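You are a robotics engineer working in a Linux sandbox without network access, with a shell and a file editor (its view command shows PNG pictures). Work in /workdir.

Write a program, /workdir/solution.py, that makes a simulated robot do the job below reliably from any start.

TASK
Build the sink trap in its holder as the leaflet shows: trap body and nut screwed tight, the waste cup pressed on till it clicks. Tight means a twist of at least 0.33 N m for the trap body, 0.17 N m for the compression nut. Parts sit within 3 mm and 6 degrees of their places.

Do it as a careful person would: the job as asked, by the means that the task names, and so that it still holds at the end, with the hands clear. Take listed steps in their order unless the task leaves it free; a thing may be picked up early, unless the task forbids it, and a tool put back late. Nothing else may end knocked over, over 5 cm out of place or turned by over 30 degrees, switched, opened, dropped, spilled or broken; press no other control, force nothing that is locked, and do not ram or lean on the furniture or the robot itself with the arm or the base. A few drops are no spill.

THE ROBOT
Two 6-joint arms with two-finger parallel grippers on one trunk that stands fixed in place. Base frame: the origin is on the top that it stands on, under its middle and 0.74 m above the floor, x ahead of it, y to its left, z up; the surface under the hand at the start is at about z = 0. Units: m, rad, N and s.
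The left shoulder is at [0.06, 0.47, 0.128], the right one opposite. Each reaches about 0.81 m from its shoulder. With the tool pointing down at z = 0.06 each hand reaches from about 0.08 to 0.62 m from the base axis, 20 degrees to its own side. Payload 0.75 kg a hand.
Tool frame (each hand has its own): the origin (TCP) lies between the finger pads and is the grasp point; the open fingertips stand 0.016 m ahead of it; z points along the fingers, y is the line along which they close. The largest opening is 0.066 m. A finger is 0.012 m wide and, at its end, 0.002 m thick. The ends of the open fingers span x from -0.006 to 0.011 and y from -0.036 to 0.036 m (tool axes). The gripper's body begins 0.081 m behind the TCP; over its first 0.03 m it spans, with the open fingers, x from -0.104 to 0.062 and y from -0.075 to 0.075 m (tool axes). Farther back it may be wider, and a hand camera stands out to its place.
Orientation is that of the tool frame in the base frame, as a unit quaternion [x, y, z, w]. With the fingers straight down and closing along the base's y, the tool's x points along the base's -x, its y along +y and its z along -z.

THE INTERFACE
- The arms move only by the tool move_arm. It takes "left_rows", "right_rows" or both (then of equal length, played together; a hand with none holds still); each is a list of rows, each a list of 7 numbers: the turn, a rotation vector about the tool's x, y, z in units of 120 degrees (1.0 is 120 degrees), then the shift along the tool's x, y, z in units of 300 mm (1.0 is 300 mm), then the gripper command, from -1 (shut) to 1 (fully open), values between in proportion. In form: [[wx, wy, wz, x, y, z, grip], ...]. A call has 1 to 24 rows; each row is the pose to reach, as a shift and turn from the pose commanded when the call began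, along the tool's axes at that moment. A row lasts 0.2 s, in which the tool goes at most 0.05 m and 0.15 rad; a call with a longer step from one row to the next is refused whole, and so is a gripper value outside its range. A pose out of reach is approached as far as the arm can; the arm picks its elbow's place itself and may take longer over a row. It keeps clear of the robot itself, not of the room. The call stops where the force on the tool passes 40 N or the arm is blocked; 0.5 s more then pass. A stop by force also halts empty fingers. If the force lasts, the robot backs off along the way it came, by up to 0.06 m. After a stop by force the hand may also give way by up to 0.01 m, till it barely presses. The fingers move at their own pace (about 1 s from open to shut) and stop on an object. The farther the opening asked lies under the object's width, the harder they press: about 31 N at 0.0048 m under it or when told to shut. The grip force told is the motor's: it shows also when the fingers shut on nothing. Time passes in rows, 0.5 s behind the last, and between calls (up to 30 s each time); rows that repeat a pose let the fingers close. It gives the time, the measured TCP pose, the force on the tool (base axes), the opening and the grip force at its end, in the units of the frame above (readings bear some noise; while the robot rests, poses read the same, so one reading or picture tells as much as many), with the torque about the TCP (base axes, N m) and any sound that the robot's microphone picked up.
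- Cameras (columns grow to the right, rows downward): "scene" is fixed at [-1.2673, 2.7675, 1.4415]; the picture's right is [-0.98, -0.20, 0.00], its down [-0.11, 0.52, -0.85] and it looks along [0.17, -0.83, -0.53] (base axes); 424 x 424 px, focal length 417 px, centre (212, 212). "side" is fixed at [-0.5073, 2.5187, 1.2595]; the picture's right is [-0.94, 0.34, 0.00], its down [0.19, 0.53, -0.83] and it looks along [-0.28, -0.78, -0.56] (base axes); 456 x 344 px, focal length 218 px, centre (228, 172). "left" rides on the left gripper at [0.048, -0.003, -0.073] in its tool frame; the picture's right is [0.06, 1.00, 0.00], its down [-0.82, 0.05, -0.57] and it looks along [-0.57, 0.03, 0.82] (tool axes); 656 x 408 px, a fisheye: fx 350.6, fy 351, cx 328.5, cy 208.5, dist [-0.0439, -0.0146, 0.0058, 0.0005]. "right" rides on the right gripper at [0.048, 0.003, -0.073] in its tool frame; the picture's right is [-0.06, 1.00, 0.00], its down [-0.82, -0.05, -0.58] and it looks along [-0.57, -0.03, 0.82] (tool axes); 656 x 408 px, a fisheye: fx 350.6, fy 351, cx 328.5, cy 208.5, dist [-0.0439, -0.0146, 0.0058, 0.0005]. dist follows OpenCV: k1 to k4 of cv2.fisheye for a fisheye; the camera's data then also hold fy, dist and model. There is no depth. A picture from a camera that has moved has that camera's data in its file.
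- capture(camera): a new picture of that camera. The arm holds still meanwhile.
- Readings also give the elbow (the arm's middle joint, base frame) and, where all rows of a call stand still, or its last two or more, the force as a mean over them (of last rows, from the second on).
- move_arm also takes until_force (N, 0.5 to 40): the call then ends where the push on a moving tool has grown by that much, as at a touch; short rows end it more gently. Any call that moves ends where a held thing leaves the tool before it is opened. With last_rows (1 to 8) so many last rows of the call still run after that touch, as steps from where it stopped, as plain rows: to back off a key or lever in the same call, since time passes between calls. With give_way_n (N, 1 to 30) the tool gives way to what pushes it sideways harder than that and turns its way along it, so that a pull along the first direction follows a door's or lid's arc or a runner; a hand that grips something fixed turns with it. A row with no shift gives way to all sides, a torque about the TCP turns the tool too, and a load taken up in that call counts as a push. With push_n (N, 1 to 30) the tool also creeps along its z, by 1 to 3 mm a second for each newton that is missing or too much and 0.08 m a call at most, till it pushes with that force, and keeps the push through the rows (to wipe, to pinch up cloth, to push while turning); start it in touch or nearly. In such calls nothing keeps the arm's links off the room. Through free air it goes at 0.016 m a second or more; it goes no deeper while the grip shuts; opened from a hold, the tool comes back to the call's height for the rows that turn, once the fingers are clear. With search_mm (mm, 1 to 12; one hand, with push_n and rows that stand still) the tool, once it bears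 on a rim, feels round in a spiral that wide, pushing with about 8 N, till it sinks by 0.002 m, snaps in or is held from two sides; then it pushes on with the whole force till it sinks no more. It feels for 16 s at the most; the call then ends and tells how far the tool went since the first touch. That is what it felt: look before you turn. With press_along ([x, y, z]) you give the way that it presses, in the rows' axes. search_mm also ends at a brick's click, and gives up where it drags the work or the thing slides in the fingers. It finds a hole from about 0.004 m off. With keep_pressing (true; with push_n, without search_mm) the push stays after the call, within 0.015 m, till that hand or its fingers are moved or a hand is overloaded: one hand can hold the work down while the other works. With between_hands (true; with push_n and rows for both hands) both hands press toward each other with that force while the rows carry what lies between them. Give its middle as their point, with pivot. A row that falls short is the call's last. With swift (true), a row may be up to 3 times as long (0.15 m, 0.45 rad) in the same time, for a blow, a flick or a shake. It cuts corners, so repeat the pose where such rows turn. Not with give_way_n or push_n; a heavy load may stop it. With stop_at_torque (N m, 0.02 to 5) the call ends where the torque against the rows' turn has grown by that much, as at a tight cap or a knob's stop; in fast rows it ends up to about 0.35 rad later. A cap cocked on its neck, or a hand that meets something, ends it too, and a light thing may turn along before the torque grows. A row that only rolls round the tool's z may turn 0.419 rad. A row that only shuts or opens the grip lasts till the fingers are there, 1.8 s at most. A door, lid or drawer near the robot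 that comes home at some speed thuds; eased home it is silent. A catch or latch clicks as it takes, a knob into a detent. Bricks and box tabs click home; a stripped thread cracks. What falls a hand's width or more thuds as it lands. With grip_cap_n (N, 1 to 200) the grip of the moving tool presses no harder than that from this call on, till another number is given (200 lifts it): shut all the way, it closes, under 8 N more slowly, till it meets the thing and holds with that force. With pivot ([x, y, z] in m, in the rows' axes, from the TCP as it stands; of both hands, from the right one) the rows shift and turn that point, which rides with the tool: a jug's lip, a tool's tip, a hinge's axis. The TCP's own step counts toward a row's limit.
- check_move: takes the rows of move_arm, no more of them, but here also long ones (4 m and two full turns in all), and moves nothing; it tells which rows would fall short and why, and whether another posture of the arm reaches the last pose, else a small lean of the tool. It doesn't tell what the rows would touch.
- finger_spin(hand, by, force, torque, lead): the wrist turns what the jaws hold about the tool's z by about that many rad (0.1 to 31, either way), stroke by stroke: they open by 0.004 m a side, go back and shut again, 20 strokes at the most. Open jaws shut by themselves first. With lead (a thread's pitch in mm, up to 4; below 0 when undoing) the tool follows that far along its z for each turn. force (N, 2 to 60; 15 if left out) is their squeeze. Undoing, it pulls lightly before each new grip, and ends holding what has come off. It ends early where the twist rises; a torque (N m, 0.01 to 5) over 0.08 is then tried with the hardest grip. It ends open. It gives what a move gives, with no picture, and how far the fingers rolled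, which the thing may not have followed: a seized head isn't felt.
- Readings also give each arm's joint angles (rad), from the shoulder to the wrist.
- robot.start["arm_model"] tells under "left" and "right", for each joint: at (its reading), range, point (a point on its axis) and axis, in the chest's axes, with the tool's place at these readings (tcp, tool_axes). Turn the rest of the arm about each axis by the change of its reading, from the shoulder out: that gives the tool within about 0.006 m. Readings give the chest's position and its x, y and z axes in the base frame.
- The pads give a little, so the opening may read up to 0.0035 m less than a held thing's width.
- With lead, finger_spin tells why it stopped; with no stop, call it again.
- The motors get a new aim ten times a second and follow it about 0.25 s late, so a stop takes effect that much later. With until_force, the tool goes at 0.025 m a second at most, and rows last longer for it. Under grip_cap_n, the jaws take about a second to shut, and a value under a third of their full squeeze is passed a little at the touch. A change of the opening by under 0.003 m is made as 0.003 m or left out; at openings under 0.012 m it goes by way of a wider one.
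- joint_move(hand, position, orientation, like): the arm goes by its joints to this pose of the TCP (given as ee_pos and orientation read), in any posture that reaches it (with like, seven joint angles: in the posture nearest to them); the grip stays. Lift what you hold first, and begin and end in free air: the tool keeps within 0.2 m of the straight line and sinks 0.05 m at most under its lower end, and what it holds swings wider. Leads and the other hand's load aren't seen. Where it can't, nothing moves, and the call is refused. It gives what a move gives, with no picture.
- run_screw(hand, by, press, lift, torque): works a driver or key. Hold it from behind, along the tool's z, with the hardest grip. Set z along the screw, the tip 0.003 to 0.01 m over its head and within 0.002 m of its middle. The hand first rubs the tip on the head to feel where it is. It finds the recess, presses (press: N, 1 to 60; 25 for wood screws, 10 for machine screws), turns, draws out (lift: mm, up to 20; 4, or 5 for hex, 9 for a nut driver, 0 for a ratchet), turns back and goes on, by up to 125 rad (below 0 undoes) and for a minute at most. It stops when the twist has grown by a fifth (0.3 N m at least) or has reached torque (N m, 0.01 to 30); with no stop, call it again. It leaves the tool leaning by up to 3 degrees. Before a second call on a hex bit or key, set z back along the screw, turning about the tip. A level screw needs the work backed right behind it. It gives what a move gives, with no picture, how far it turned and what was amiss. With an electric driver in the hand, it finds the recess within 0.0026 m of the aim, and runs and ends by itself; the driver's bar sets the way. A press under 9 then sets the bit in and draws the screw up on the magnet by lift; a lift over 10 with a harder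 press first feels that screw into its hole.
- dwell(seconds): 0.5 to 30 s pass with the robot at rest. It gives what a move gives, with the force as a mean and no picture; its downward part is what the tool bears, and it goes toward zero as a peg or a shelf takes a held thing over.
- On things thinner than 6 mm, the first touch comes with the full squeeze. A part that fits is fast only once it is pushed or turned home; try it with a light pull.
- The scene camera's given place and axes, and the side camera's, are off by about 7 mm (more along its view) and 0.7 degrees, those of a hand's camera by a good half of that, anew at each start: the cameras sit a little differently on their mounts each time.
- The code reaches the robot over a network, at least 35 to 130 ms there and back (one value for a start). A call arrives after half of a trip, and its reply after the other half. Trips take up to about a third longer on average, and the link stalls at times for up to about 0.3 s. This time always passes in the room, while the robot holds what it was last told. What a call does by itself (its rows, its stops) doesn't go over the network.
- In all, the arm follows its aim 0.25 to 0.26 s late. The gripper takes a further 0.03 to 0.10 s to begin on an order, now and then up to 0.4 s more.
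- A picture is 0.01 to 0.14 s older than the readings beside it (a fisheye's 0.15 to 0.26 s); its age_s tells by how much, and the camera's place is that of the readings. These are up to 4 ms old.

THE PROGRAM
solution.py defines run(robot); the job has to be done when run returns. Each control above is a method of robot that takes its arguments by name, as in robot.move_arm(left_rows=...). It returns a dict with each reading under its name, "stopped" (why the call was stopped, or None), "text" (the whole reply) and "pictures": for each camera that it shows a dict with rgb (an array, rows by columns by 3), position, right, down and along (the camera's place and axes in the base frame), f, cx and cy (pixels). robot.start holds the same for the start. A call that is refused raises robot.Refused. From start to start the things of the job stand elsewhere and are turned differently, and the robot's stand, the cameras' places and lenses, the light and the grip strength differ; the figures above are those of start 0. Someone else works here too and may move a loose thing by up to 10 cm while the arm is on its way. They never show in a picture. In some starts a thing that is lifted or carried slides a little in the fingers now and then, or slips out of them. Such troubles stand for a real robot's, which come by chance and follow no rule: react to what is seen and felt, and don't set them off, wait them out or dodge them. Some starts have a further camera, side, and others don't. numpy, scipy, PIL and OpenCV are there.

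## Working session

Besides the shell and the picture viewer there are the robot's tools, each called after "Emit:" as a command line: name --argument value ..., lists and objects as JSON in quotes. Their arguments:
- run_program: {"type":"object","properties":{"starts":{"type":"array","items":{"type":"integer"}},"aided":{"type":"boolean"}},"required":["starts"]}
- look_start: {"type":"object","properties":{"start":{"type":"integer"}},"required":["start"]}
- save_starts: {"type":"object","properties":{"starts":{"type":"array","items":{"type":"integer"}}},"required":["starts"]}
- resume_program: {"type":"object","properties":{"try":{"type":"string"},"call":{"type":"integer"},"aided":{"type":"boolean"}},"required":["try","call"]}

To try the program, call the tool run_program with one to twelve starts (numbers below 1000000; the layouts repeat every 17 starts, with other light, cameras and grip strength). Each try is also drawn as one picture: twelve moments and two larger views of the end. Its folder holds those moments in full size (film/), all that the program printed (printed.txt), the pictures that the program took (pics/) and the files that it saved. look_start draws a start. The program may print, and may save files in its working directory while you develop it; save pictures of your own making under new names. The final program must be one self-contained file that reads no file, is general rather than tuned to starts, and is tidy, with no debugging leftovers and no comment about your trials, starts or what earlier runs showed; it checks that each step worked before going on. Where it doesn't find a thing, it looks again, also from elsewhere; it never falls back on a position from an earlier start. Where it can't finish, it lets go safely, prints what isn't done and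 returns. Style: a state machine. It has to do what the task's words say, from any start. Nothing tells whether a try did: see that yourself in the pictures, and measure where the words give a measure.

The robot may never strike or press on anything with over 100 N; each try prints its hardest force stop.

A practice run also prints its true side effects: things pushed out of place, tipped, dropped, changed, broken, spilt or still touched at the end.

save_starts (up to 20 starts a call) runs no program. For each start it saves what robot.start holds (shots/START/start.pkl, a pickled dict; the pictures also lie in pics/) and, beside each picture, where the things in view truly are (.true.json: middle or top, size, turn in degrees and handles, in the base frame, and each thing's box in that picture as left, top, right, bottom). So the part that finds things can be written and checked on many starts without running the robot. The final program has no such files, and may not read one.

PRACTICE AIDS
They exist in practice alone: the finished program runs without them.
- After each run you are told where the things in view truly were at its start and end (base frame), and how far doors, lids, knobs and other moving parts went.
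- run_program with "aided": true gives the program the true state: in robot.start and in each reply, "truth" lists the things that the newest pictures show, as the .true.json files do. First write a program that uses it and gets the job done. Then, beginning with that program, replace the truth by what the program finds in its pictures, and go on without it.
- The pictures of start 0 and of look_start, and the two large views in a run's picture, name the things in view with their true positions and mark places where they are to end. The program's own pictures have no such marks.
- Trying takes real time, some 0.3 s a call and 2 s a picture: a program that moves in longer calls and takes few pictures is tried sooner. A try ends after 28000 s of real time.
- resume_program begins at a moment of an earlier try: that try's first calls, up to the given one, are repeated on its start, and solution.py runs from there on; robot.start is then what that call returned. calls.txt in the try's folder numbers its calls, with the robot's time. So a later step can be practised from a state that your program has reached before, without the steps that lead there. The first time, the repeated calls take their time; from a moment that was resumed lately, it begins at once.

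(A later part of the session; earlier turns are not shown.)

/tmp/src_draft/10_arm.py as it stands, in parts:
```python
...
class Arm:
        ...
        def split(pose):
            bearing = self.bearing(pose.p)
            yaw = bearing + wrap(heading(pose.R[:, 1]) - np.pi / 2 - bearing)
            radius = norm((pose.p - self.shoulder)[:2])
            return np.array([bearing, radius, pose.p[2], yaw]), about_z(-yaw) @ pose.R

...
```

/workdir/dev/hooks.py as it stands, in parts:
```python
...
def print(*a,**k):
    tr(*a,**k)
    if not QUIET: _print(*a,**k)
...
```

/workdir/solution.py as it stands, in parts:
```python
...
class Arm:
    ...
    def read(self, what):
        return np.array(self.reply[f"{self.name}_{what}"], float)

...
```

Emit:
run_program --starts '[308,309,310,311,312,313,314,315]'

```text
start 308: the program ran to its end; ended at 1239 s after 1041 calls; force stops 0; side effects: none; picture: runs/075_start308/film.png
truly, at the start (base frame, m): trap holder middle [0.412, 0.071, 0.02], turned 140.0 degrees; trap bowl middle [0.43, 0.395, 0.035], turned -90.0 degrees; sediment catcher middle [0.43, 0.275, 0.034], turned -90.0 degrees; bowl seal middle [0.345, 0.275, 0.015], turned -90.0 degrees; inlet pipe middle [0.453, -0.15, 0.041], turned -96.0 degrees; pipe seal middle [0.368, -0.141, 0.016], turned -96.0 degrees; thrust ring middle [0.289, -0.132, 0.015], turned -96.0 degrees; strainer basket middle [0.364, -0.251, 0.02], turned -96.0 degrees; trap body middle [0.327, 0.405, 0.038], turned -131.0 degrees; compression nut middle [0.26, -0.261, 0.018], turned 118.0 degrees; waste cup middle [0.441, -0.259, 0.024], turned -96.0 degrees; black parts tray middle [0.366, -0.206, 0.008], turned -96.0 degrees; grey parts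 tray middle [0.355, 0.335, 0.008], turned -90.0 degrees; sink trap leaflet middle [0.649, 0.003, 0.133], turned -91.0 degrees
truly, at the end (base frame, m): trap holder middle [0.412, 0.072, 0.02], turned 140.0 degrees; trap bowl middle [0.412, 0.072, 0.056], turned -163.0 degrees; bowl seal middle [0.411, 0.071, 0.073], turned -136.0 degrees; inlet pipe middle [0.412, 0.072, 0.15], turned -79.0 degrees; strainer basket middle [0.411, 0.071, 0.208], turned -44.0 degrees; trap body middle [0.422, 0.072, 0.11], turned 0.0 degrees; compression nut middle [0.412, 0.072, 0.147], turned -11.0 degrees; waste cup middle [0.412, 0.072, 0.191], turned -40.0 degrees; grey parts tray middle [0.355, 0.335, 0.008], turned -90.0 degrees; black parts tray middle [0.366, -0.206, 0.008], turned -96.0 degrees; yellow t-shirt middle [0.448, -0.526, 0.036], its own corners (two of the hem, then the upper outer ends) [[0.412, -0.47, 0.006], [0.427, -0.509, 0.006], [0.398, -0.604, 0.009], [0.541, -0.488, 0.005]], the middle of its top edge [0.493, -0.605, 0.013], 25% lying open; washing basket middle [0.46, -0.518, 0.038], turned 180.0 degrees
The sink trap is built.

start 309: the program ran to its end; ended at 1288 s after 1141 calls; force stops 0; side effects: none; picture: runs/075_start309/film.png
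truly, at the start (base frame, m): trap holder middle [0.193, 0.081, 0.02], turned -179.0 degrees; trap bowl middle [0.353, 0.37, 0.035], turned -95.0 degrees; sediment catcher middle [0.342, 0.251, 0.034], turned -95.0 degrees; bowl seal middle [0.258, 0.258, 0.015], turned -95.0 degrees; inlet pipe middle [0.321, -0.151, 0.041], turned -87.0 degrees; pipe seal middle [0.236, -0.156, 0.016], turned -87.0 degrees; thrust ring middle [0.156, -0.161, 0.015], turned -87.0 degrees; strainer basket middle [0.25, -0.266, 0.02], turned -87.0 degrees; trap body middle [0.223, 0.355, 0.038], turned 69.0 degrees; compression nut middle [0.173, -0.27, 0.018], turned -87.0 degrees; waste cup middle [0.327, -0.261, 0.024], turned -87.0 degrees; grey parts tray middle [0.273, 0.317, 0.008], turned -95.0 degrees; sink trap leaflet middle [0.532, 0.103, 0.133], turned -90.0 degrees; black parts tray middle [0.245, -0.221, 0.008], turned -87.0 degrees
truly, at the end (base frame, m): trap holder middle [0.193, 0.081, 0.02], turned -179.0 degrees; trap bowl middle [0.193, 0.081, 0.056], turned -61.0 degrees; bowl seal middle [0.194, 0.08, 0.073], turned 0.0 degrees; inlet pipe middle [0.194, 0.08, 0.15], turned -63.0 degrees; trap body middle [0.184, 0.077, 0.11], turned -157.0 degrees; compression nut middle [0.193, 0.081, 0.147], turned 169.0 degrees; waste cup middle [0.194, 0.08, 0.191], turned -2.0 degrees; grey parts tray middle [0.273, 0.317, 0.008], turned -95.0 degrees; yellow t-shirt middle [0.348, -0.526, 0.036], its own corners (two of the hem, then the upper outer ends) [[0.312, -0.47, 0.006], [0.327, -0.509, 0.006], [0.298, -0.604, 0.009], [0.441, -0.488, 0.005]], the middle of its top edge [0.393, -0.605, 0.013], 25% lying open; washing basket middle [0.36, -0.518, 0.038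], turned 180.0 degrees; black parts tray middle [0.245, -0.221, 0.008], turned -87.0 degrees; sink trap leaflet middle [0.532, 0.103, 0.133], turned -90.0 degrees
The sink trap is built.

start 310: the program ran to its end; ended at 1278 s after 1137 calls; force stops 0; side effects: none; picture: runs/075_start310/film.png
truly, at the start (base frame, m): trap holder middle [0.263, 0.003, 0.02], turned -36.0 degrees; trap bowl middle [0.397, 0.334, 0.035], turned -85.0 degrees; sediment catcher middle [0.407, 0.215, 0.034], turned -85.0 degrees; bowl seal middle [0.322, 0.207, 0.015], turned -85.0 degrees; inlet pipe middle [0.395, -0.205, 0.041], turned -87.0 degrees; pipe seal middle [0.31, -0.209, 0.016], turned -87.0 degrees; thrust ring middle [0.231, -0.213, 0.015], turned -87.0 degrees; strainer basket middle [0.323, -0.318, 0.02], turned -87.0 degrees; trap body middle [0.29, 0.444, 0.034], turned -29.0 degrees; compression nut middle [0.123, -0.327, 0.014], turned -67.0 degrees; waste cup middle [0.401, -0.315, 0.024], turned -87.0 degrees; black parts tray middle [0.319, -0.274, 0.008], turned -87.0 degrees; grey parts tray middle [0.327, 0.268, 0.008], turned -85.0 degrees; sink trap leaflet middle [0.582, -0.002, 0.133], turned -90.0 degrees
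truly, at the end (base frame, m): trap holder middle [0.262, 0.003, 0.02], turned -37.0 degrees; trap bowl middle [0.262, 0.003, 0.056], turned -99.0 degrees; sediment catcher middle [0.263, 0.003, 0.071], turned -73.0 degrees; inlet pipe middle [0.263, 0.003, 0.15], turned -87.0 degrees; strainer basket middle [0.263, 0.003, 0.208], turned -5.0 degrees; trap body middle [0.264, 0.013, 0.11], turned 78.0 degrees; compression nut middle [0.262, 0.003, 0.147], turned 97.0 degrees; waste cup middle [0.263, 0.003, 0.191], turned -102.0 degrees; black parts tray middle [0.318, -0.274, 0.008], turned -87.0 degrees; grey parts tray middle [0.327, 0.268, 0.008], turned -85.0 degrees; yellow t-shirt middle [0.398, -0.576, 0.036], its own corners (two of the hem, then the upper outer ends) [[0.362, -0.52, 0.006], [0.377, -0.559, 0.006], [0.348, -0.654, 0.009], [0.491, -0.538, 0.005]], the middle of its top edge [0.443, -0.655, 0.013], 25% lying open; washing basket middle [0.41, -0.568, 0.038], turned 180.0 degrees
The sink trap is built.

start 311: the program ran to its end; ended at 1187 s after 1037 calls; force stops 0; side effects: none; picture: runs/075_start311/film.png
truly, at the start (base frame, m): trap holder middle [0.339, 0.054, 0.02], turned 135.0 degrees; trap bowl middle [0.376, 0.389, 0.035], turned -87.0 degrees; sediment catcher middle [0.383, 0.269, 0.034], turned -87.0 degrees; bowl seal middle [0.298, 0.264, 0.015], turned -87.0 degrees; inlet pipe middle [0.388, -0.149, 0.041], turned -87.0 degrees; pipe seal middle [0.303, -0.154, 0.016], turned -87.0 degrees; thrust ring middle [0.223, -0.159, 0.015], turned -87.0 degrees; strainer basket middle [0.317, -0.264, 0.02], turned -87.0 degrees; trap body middle [0.268, 0.367, 0.038], turned -149.0 degrees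; compression nut middle [0.158, -0.254, 0.014], turned -154.0 degrees; waste cup middle [0.395, -0.259, 0.024], turned -87.0 degrees; black parts tray middle [0.312, -0.219, 0.008], turned -87.0 degrees; sink trap leaflet middle [0.584, 0.141, 0.133], turned -86.0 degrees; grey parts tray middle [0.304, 0.325, 0.008], turned -87.0 degrees
truly, at the end (base frame, m): trap holder middle [0.339, 0.054, 0.02], turned 135.0 degrees; trap bowl middle [0.339, 0.054, 0.056], turned -168.0 degrees; bowl seal middle [0.338, 0.053, 0.073], turned -139.0 degrees; inlet pipe middle [0.339, 0.054, 0.15], turned -68.0 degrees; strainer basket middle [0.338, 0.054, 0.208], turned -19.0 degrees; trap body middle [0.349, 0.052, 0.11], turned -12.0 degrees; compression nut middle [0.339, 0.054, 0.147], turned 78.0 degrees; waste cup middle [0.339, 0.054, 0.191], turned -25.0 degrees; grey parts tray middle [0.304, 0.325, 0.008], turned -87.0 degrees; yellow t-shirt middle [0.398, -0.525, 0.036], its own corners (two of the hem, then the upper outer ends) [[0.363, -0.469, 0.006], [0.377, -0.509, 0.006], [0.348, -0.604, 0.009], [0.491, -0.488, 0.005]], the middle of its top edge [0.444, -0.605, 0.013], 25% lying open; black parts tray middle [0.312, -0.219, 0.008], turned -87.0 degrees; washing basket middle [0.41, -0.518, 0.038], turned -180.0 degrees; sink trap leaflet middle [0.584, 0.141, 0.133], turned -86.0 degrees
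The sink trap is built.

start 312: the program ran to its end; ended at 1309 s after 1141 calls; force stops 0; side effects: none; picture: runs/075_start312/film.png
truly, at the start (base frame, m): trap holder middle [0.259, 0.074, 0.02], turned -24.0 degrees; trap bowl middle [0.37, 0.404, 0.035], turned -89.0 degrees; sediment catcher middle [0.371, 0.284, 0.034], turned -89.0 degrees; bowl seal middle [0.286, 0.283, 0.015], turned -89.0 degrees; inlet pipe middle [0.39, -0.148, 0.041], turned -84.0 degrees; pipe seal middle [0.306, -0.156, 0.016], turned -84.0 degrees; thrust ring middle [0.226, -0.164, 0.015], turned -84.0 degrees; strainer basket middle [0.324, -0.265, 0.02], turned -84.0 degrees; trap body middle [0.221, 0.411, 0.038], turned 18.0 degrees; compression nut middle [0.101, -0.311, 0.014], turned 93.0 degrees; waste cup middle [0.402, -0.257, 0.024], turned -84.0 degrees; black parts tray middle [0.317, -0.22, 0.008], turned -84.0 degrees; grey parts tray middle [0.296, 0.343, 0.008], turned -89.0 degrees; sink trap leaflet middle [0.597, 0.119, 0.133], turned -95.0 degrees
truly, at the end (base frame, m): trap holder middle [0.259, 0.074, 0.02], turned -24.0 degrees; trap bowl middle [0.259, 0.074, 0.056], turned -147.0 degrees; inlet pipe middle [0.259, 0.073, 0.15], turned -118.0 degrees; trap body middle [0.251, 0.079, 0.11], turned 146.0 degrees; compression nut middle [0.259, 0.074, 0.147], turned -95.0 degrees; waste cup middle [0.259, 0.074, 0.191], turned -16.0 degrees; grey parts tray middle [0.296, 0.343, 0.008], turned -89.0 degrees; black parts tray middle [0.317, -0.22, 0.008], turned -84.0 degrees; yellow t-shirt middle [0.398, -0.526, 0.036], its own corners (two of the hem, then the upper outer ends) [[0.362, -0.47, 0.006], [0.377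, -0.509, 0.006], [0.348, -0.604, 0.009], [0.491, -0.488, 0.005]], the middle of its top edge [0.443, -0.605, 0.013], 25% lying open; washing basket middle [0.41, -0.518, 0.038], turned 180.0 degrees; sink trap leaflet middle [0.597, 0.119, 0.133], turned -95.0 degrees
The sink trap is built.

start 313: the program ran to its end; ended at 1599 s after 1305 calls; force stops 0; side effects: none; picture: runs/075_start313/film.png
truly, at the start (base frame, m): trap holder middle [0.294, 0.005, 0.02], turned 165.0 degrees; trap bowl middle [0.359, 0.309, 0.035], turned -93.0 degrees; sediment catcher middle [0.353, 0.189, 0.034], turned -93.0 degrees; bowl seal middle [0.268, 0.194, 0.015], turned -93.0 degrees; inlet pipe middle [0.336, -0.21, 0.041], turned -96.0 degrees; pipe seal middle [0.251, -0.201, 0.016], turned -96.0 degrees; thrust ring middle [0.172, -0.193, 0.015], turned -96.0 degrees; strainer basket middle [0.247, -0.311, 0.02], turned -96.0 degrees; trap body middle [0.231, 0.3, 0.038], turned -7.0 degrees; compression nut middle [0.17, -0.304, 0.018], turned -96.0 degrees; waste cup middle [0.325, -0.319, 0.024], turned -96.0 degrees; black parts tray middle [0.25, -0.266, 0.008], turned -96.0 degrees; sink trap leaflet middle [0.552, 0.01, 0.133], turned -89.0 degrees; grey parts tray middle [0.281, 0.253, 0.008], turned -93.0 degrees
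truly, at the end (base frame, m): trap holder middle [0.294, 0.005, 0.02], turned 164.0 degrees; trap bowl middle [0.294, 0.005, 0.056], turned 162.0 degrees; inlet pipe middle [0.294, 0.005, 0.15], turned -109.0 degrees; strainer basket middle [0.295, 0.005, 0.208], turned -11.0 degrees; trap body middle [0.286, 0.011, 0.11], turned 144.0 degrees; compression nut middle [0.294, 0.005, 0.147], turned 180.0 degrees; waste cup middle [0.294, 0.005, 0.191], turned -2.0 degrees; black parts tray middle [0.25, -0.266, 0.008], turned -96.0 degrees; grey parts tray middle [0.281, 0.253, 0.008], turned -93.0 degrees; yellow t-shirt middle [0.348, -0.575, 0.036], its own corners (two of the hem, then the upper outer ends) [[0.313, -0.52, 0.006], [0.327, -0.559, 0.006], [0.298, -0.654, 0.009], [0.441, -0.538, 0.005]], the middle of its top edge [0.394, -0.655, 0.013], 25% lying open; washing basket middle [0.36, -0.568, 0.038], turned -180.0 degrees
trap bowl, pick: it is no longer there
The sink trap is built.

start 314: the program ran to its end; ended at 1352 s after 1138 calls; force stops 0; side effects: none; picture: runs/075_start314/film.png
truly, at the start (base frame, m): trap holder middle [0.354, -0.003, 0.02], turned -171.0 degrees; trap bowl middle [0.411, 0.312, 0.035], turned -93.0 degrees; sediment catcher middle [0.405, 0.192, 0.034], turned -93.0 degrees; bowl seal middle [0.32, 0.197, 0.015], turned -93.0 degrees; inlet pipe middle [0.377, -0.213, 0.041], turned -96.0 degrees; pipe seal middle [0.292, -0.203, 0.016], turned -96.0 degrees; thrust ring middle [0.213, -0.194, 0.015], turned -96.0 degrees; strainer basket middle [0.287, -0.313, 0.02], turned -96.0 degrees; trap body middle [0.279, 0.442, 0.034], turned 172.0 degrees; compression nut middle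 [0.21, -0.305, 0.018], turned -96.0 degrees; waste cup middle [0.364, -0.322, 0.024], turned -96.0 degrees; black parts tray middle [0.29, -0.268, 0.008], turned -96.0 degrees; grey parts tray middle [0.333, 0.256, 0.008], turned -93.0 degrees; sink trap leaflet middle [0.592, 0.021, 0.133], turned -89.0 degrees
truly, at the end (base frame, m): trap holder middle [0.329, -0.019, 0.02], turned -171.0 degrees; trap bowl middle [0.328, -0.02, 0.056], turned -53.0 degrees; bowl seal middle [0.328, -0.02, 0.073], turned -141.0 degrees; inlet pipe middle [0.328, -0.02, 0.15], turned -128.0 degrees; pipe seal middle [0.328, -0.02, 0.148], turned -37.0 degrees; thrust ring middle [0.328, -0.02, 0.154], turned -52.0 degrees; strainer basket middle [0.329, -0.019, 0.208], turned -12.0 degrees; trap body middle [0.322, -0.027, 0.11], turned -132.0 degrees; compression nut middle [0.328, -0.02, 0.147], turned 160.0 degrees; black parts tray middle [0.29, -0.268, 0.008], turned -96.0 degrees; grey parts tray middle [0.333, 0.256, 0.008], turned -93.0 degrees; yellow t-shirt middle [0.398, -0.575, 0.036], its own corners (two of the hem, then the upper outer ends) [[0.363, -0.519, 0.006], [0.377, -0.559, 0.006], [0.348, -0.654, 0.009], [0.491, -0.538, 0.005]], the middle of its top edge [0.444, -0.655, 0.013], 25% lying open; washing basket middle [0.41, -0.568, 0.038], turned -180.0 degrees
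trap body, pick: stopped in row 2 (left hand): the held thing left the tool; the commanded pose is now the measured one
The sink trap is built.

start 315: the program ran to its end; ended at 1269 s after 1143 calls; force stops 0; side effects: none; picture: runs/075_start315/film.png
truly, at the start (base frame, m): trap holder middle [0.32, 0.065, 0.02], turned 77.0 degrees; trap bowl middle [0.394, 0.376, 0.035], turned -93.0 degrees; sediment catcher middle [0.388, 0.256, 0.034], turned -93.0 degrees; bowl seal middle [0.303, 0.26, 0.015], turned -93.0 degrees; inlet pipe middle [0.401, -0.134, 0.041], turned -83.0 degrees; pipe seal middle [0.317, -0.144, 0.016], turned -83.0 degrees; thrust ring middle [0.238, -0.153, 0.015], turned -83.0 degrees; strainer basket middle [0.337, -0.252, 0.02], turned -83.0 degrees; trap body middle [0.258, 0.49, 0.034], turned -115.0 degrees; compression nut middle [0.114, -0.243, 0.014], turned -162.0 degrees; waste cup middle [0.414, -0.243, 0.024], turned -83.0 degrees; black parts tray middle [0.33, -0.208, 0.008], turned -83.0 degrees; sink trap leaflet middle [0.605, 0.055, 0.133], turned -87.0 degrees; grey parts tray middle [0.316, 0.32, 0.008], turned -93.0 degrees
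truly, at the end (base frame, m): trap holder middle [0.32, 0.064, 0.02], turned 77.0 degrees; trap bowl middle [0.32, 0.064, 0.056], turned -166.0 degrees; sediment catcher middle [0.32, 0.064, 0.071], turned -135.0 degrees; bowl seal middle [0.32, 0.063, 0.073], turned -136.0 degrees; inlet pipe middle [0.32, 0.064, 0.15], turned -72.0 degrees; strainer basket middle [0.32, 0.063, 0.208], turned -28.0 degrees; trap body middle [0.33, 0.062, 0.11], turned -12.0 degrees; compression nut middle [0.32, 0.064, 0.147], turned 63.0 degrees; waste cup middle [0.32, 0.064, 0.191], turned -37.0 degrees; grey parts tray middle [0.316, 0.32, 0.008], turned -93.0 degrees; yellow t-shirt middle [0.398, -0.525, 0.036], its own corners (two of the hem, then the upper outer ends) [[0.363, -0.469, 0.006], [0.377, -0.509, 0.006], [0.348, -0.604, 0.009], [0.491, -0.488, 0.005]], the middle of its top edge [0.444, -0.605, 0.013], 25% lying open; washing basket middle [0.41, -0.518, 0.038], turned -180.0 degrees; black parts tray middle [0.329, -0.208, 0.008], turned -83.0 degrees
The sink trap is built.
```

```bash
cd /workdir && ls runs/074_start300 runs/074_start300/pics | head -12; ls runs/074_start300/pics | wc -l; tail -3 runs/074_start300/calls.txt | cut -c1-200; python3 - <<'EOF'
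import glob,cv2,numpy as np
T=[]
for d in sorted(glob.glob('/workdir/runs/07[45]_*')):
    p=sorted(glob.glob(d+'/pics/*.png'),key=lambda s:int(s.split('/')[-1].split('_')[0]))[-1]
    im=cv2.imread(p)[40:330,200:460].copy(); cv2.putText(im,d[-3:]+' '+p.split('/')[-1][:-4],(3,14),0,.45,(0,255,255),1); T.append(im)
T+=[np.zeros_like(T[0])]*2
cv2.imwrite('/tmp/last.png',np.vstack([np.hstack(T[i:i+6]) for i in range(0,18,6)]))
EOF
cmp solution.py dev/final_074.py && echo same
```

```text
runs/074_start300:
calls.txt
film
film.png
pics
printed.txt
solution.py

runs/074_start300/pics:
000_left.json
000_left.png
000_right.json
258
1120 1256.9 s move_arm
1121 1257.0 s capture
1122 1261.0 s move_arm
same
```

View /tmp/last.png

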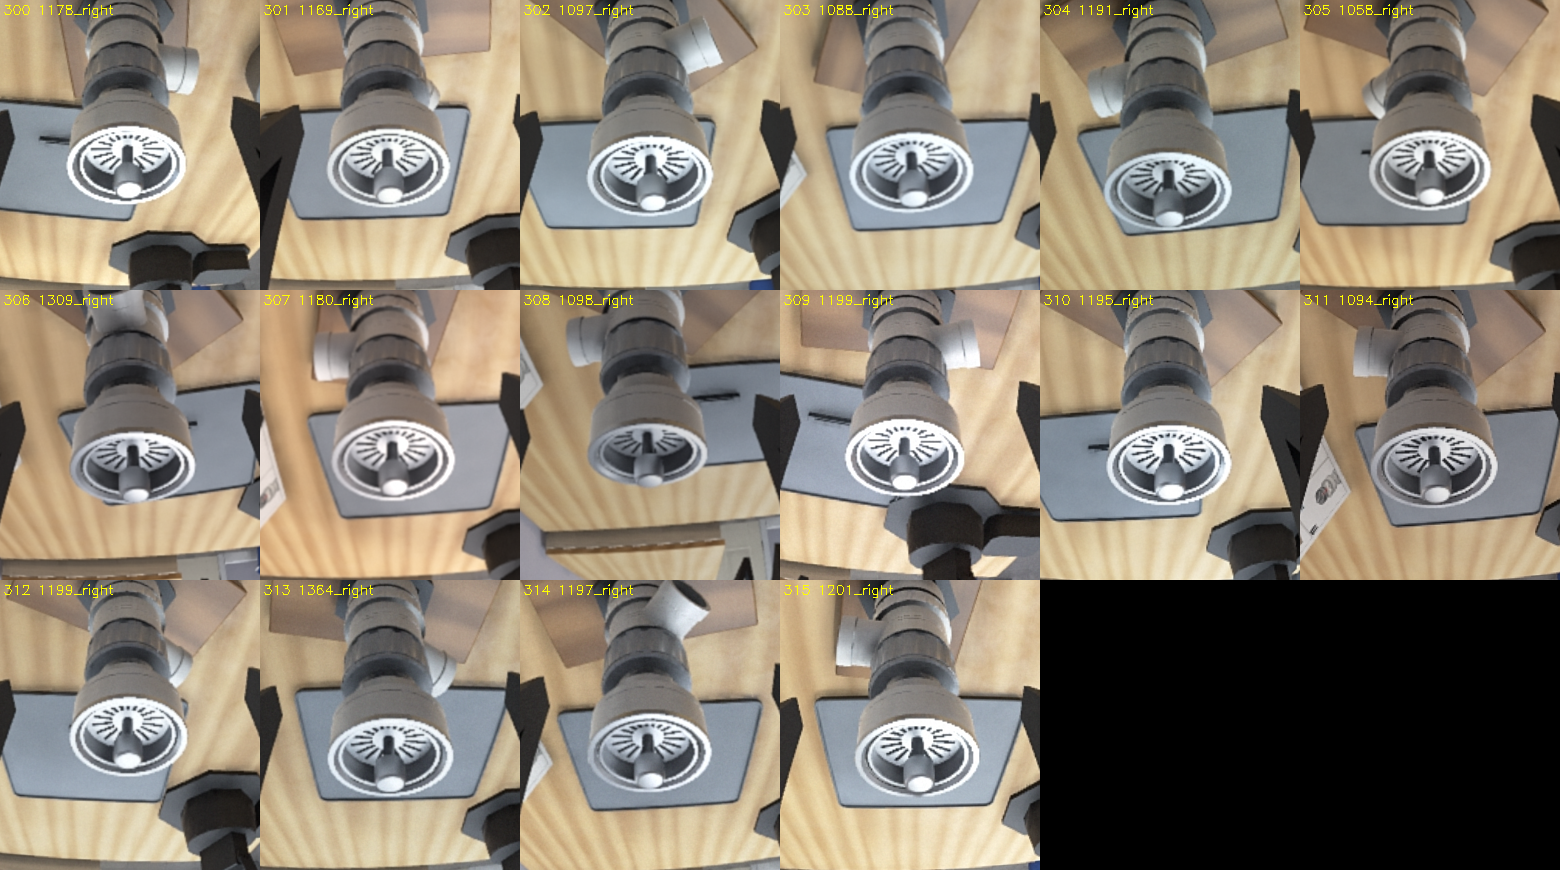

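```bash
cd /workdir && cmp solution.py dev/final_074.py && echo identical && python3 -c "import ast;t=ast.parse(open('solution.py').read());print([n.name for n in t.body if isinstance(n,ast.FunctionDef) and n.name=='run'])" && wc -l solution.py && grep -nE "open\(|truth|imwrite|imread|pickle|np\.load|np\.save" solution.py | head
```

```text
identical
['run']
1733 solution.py
```

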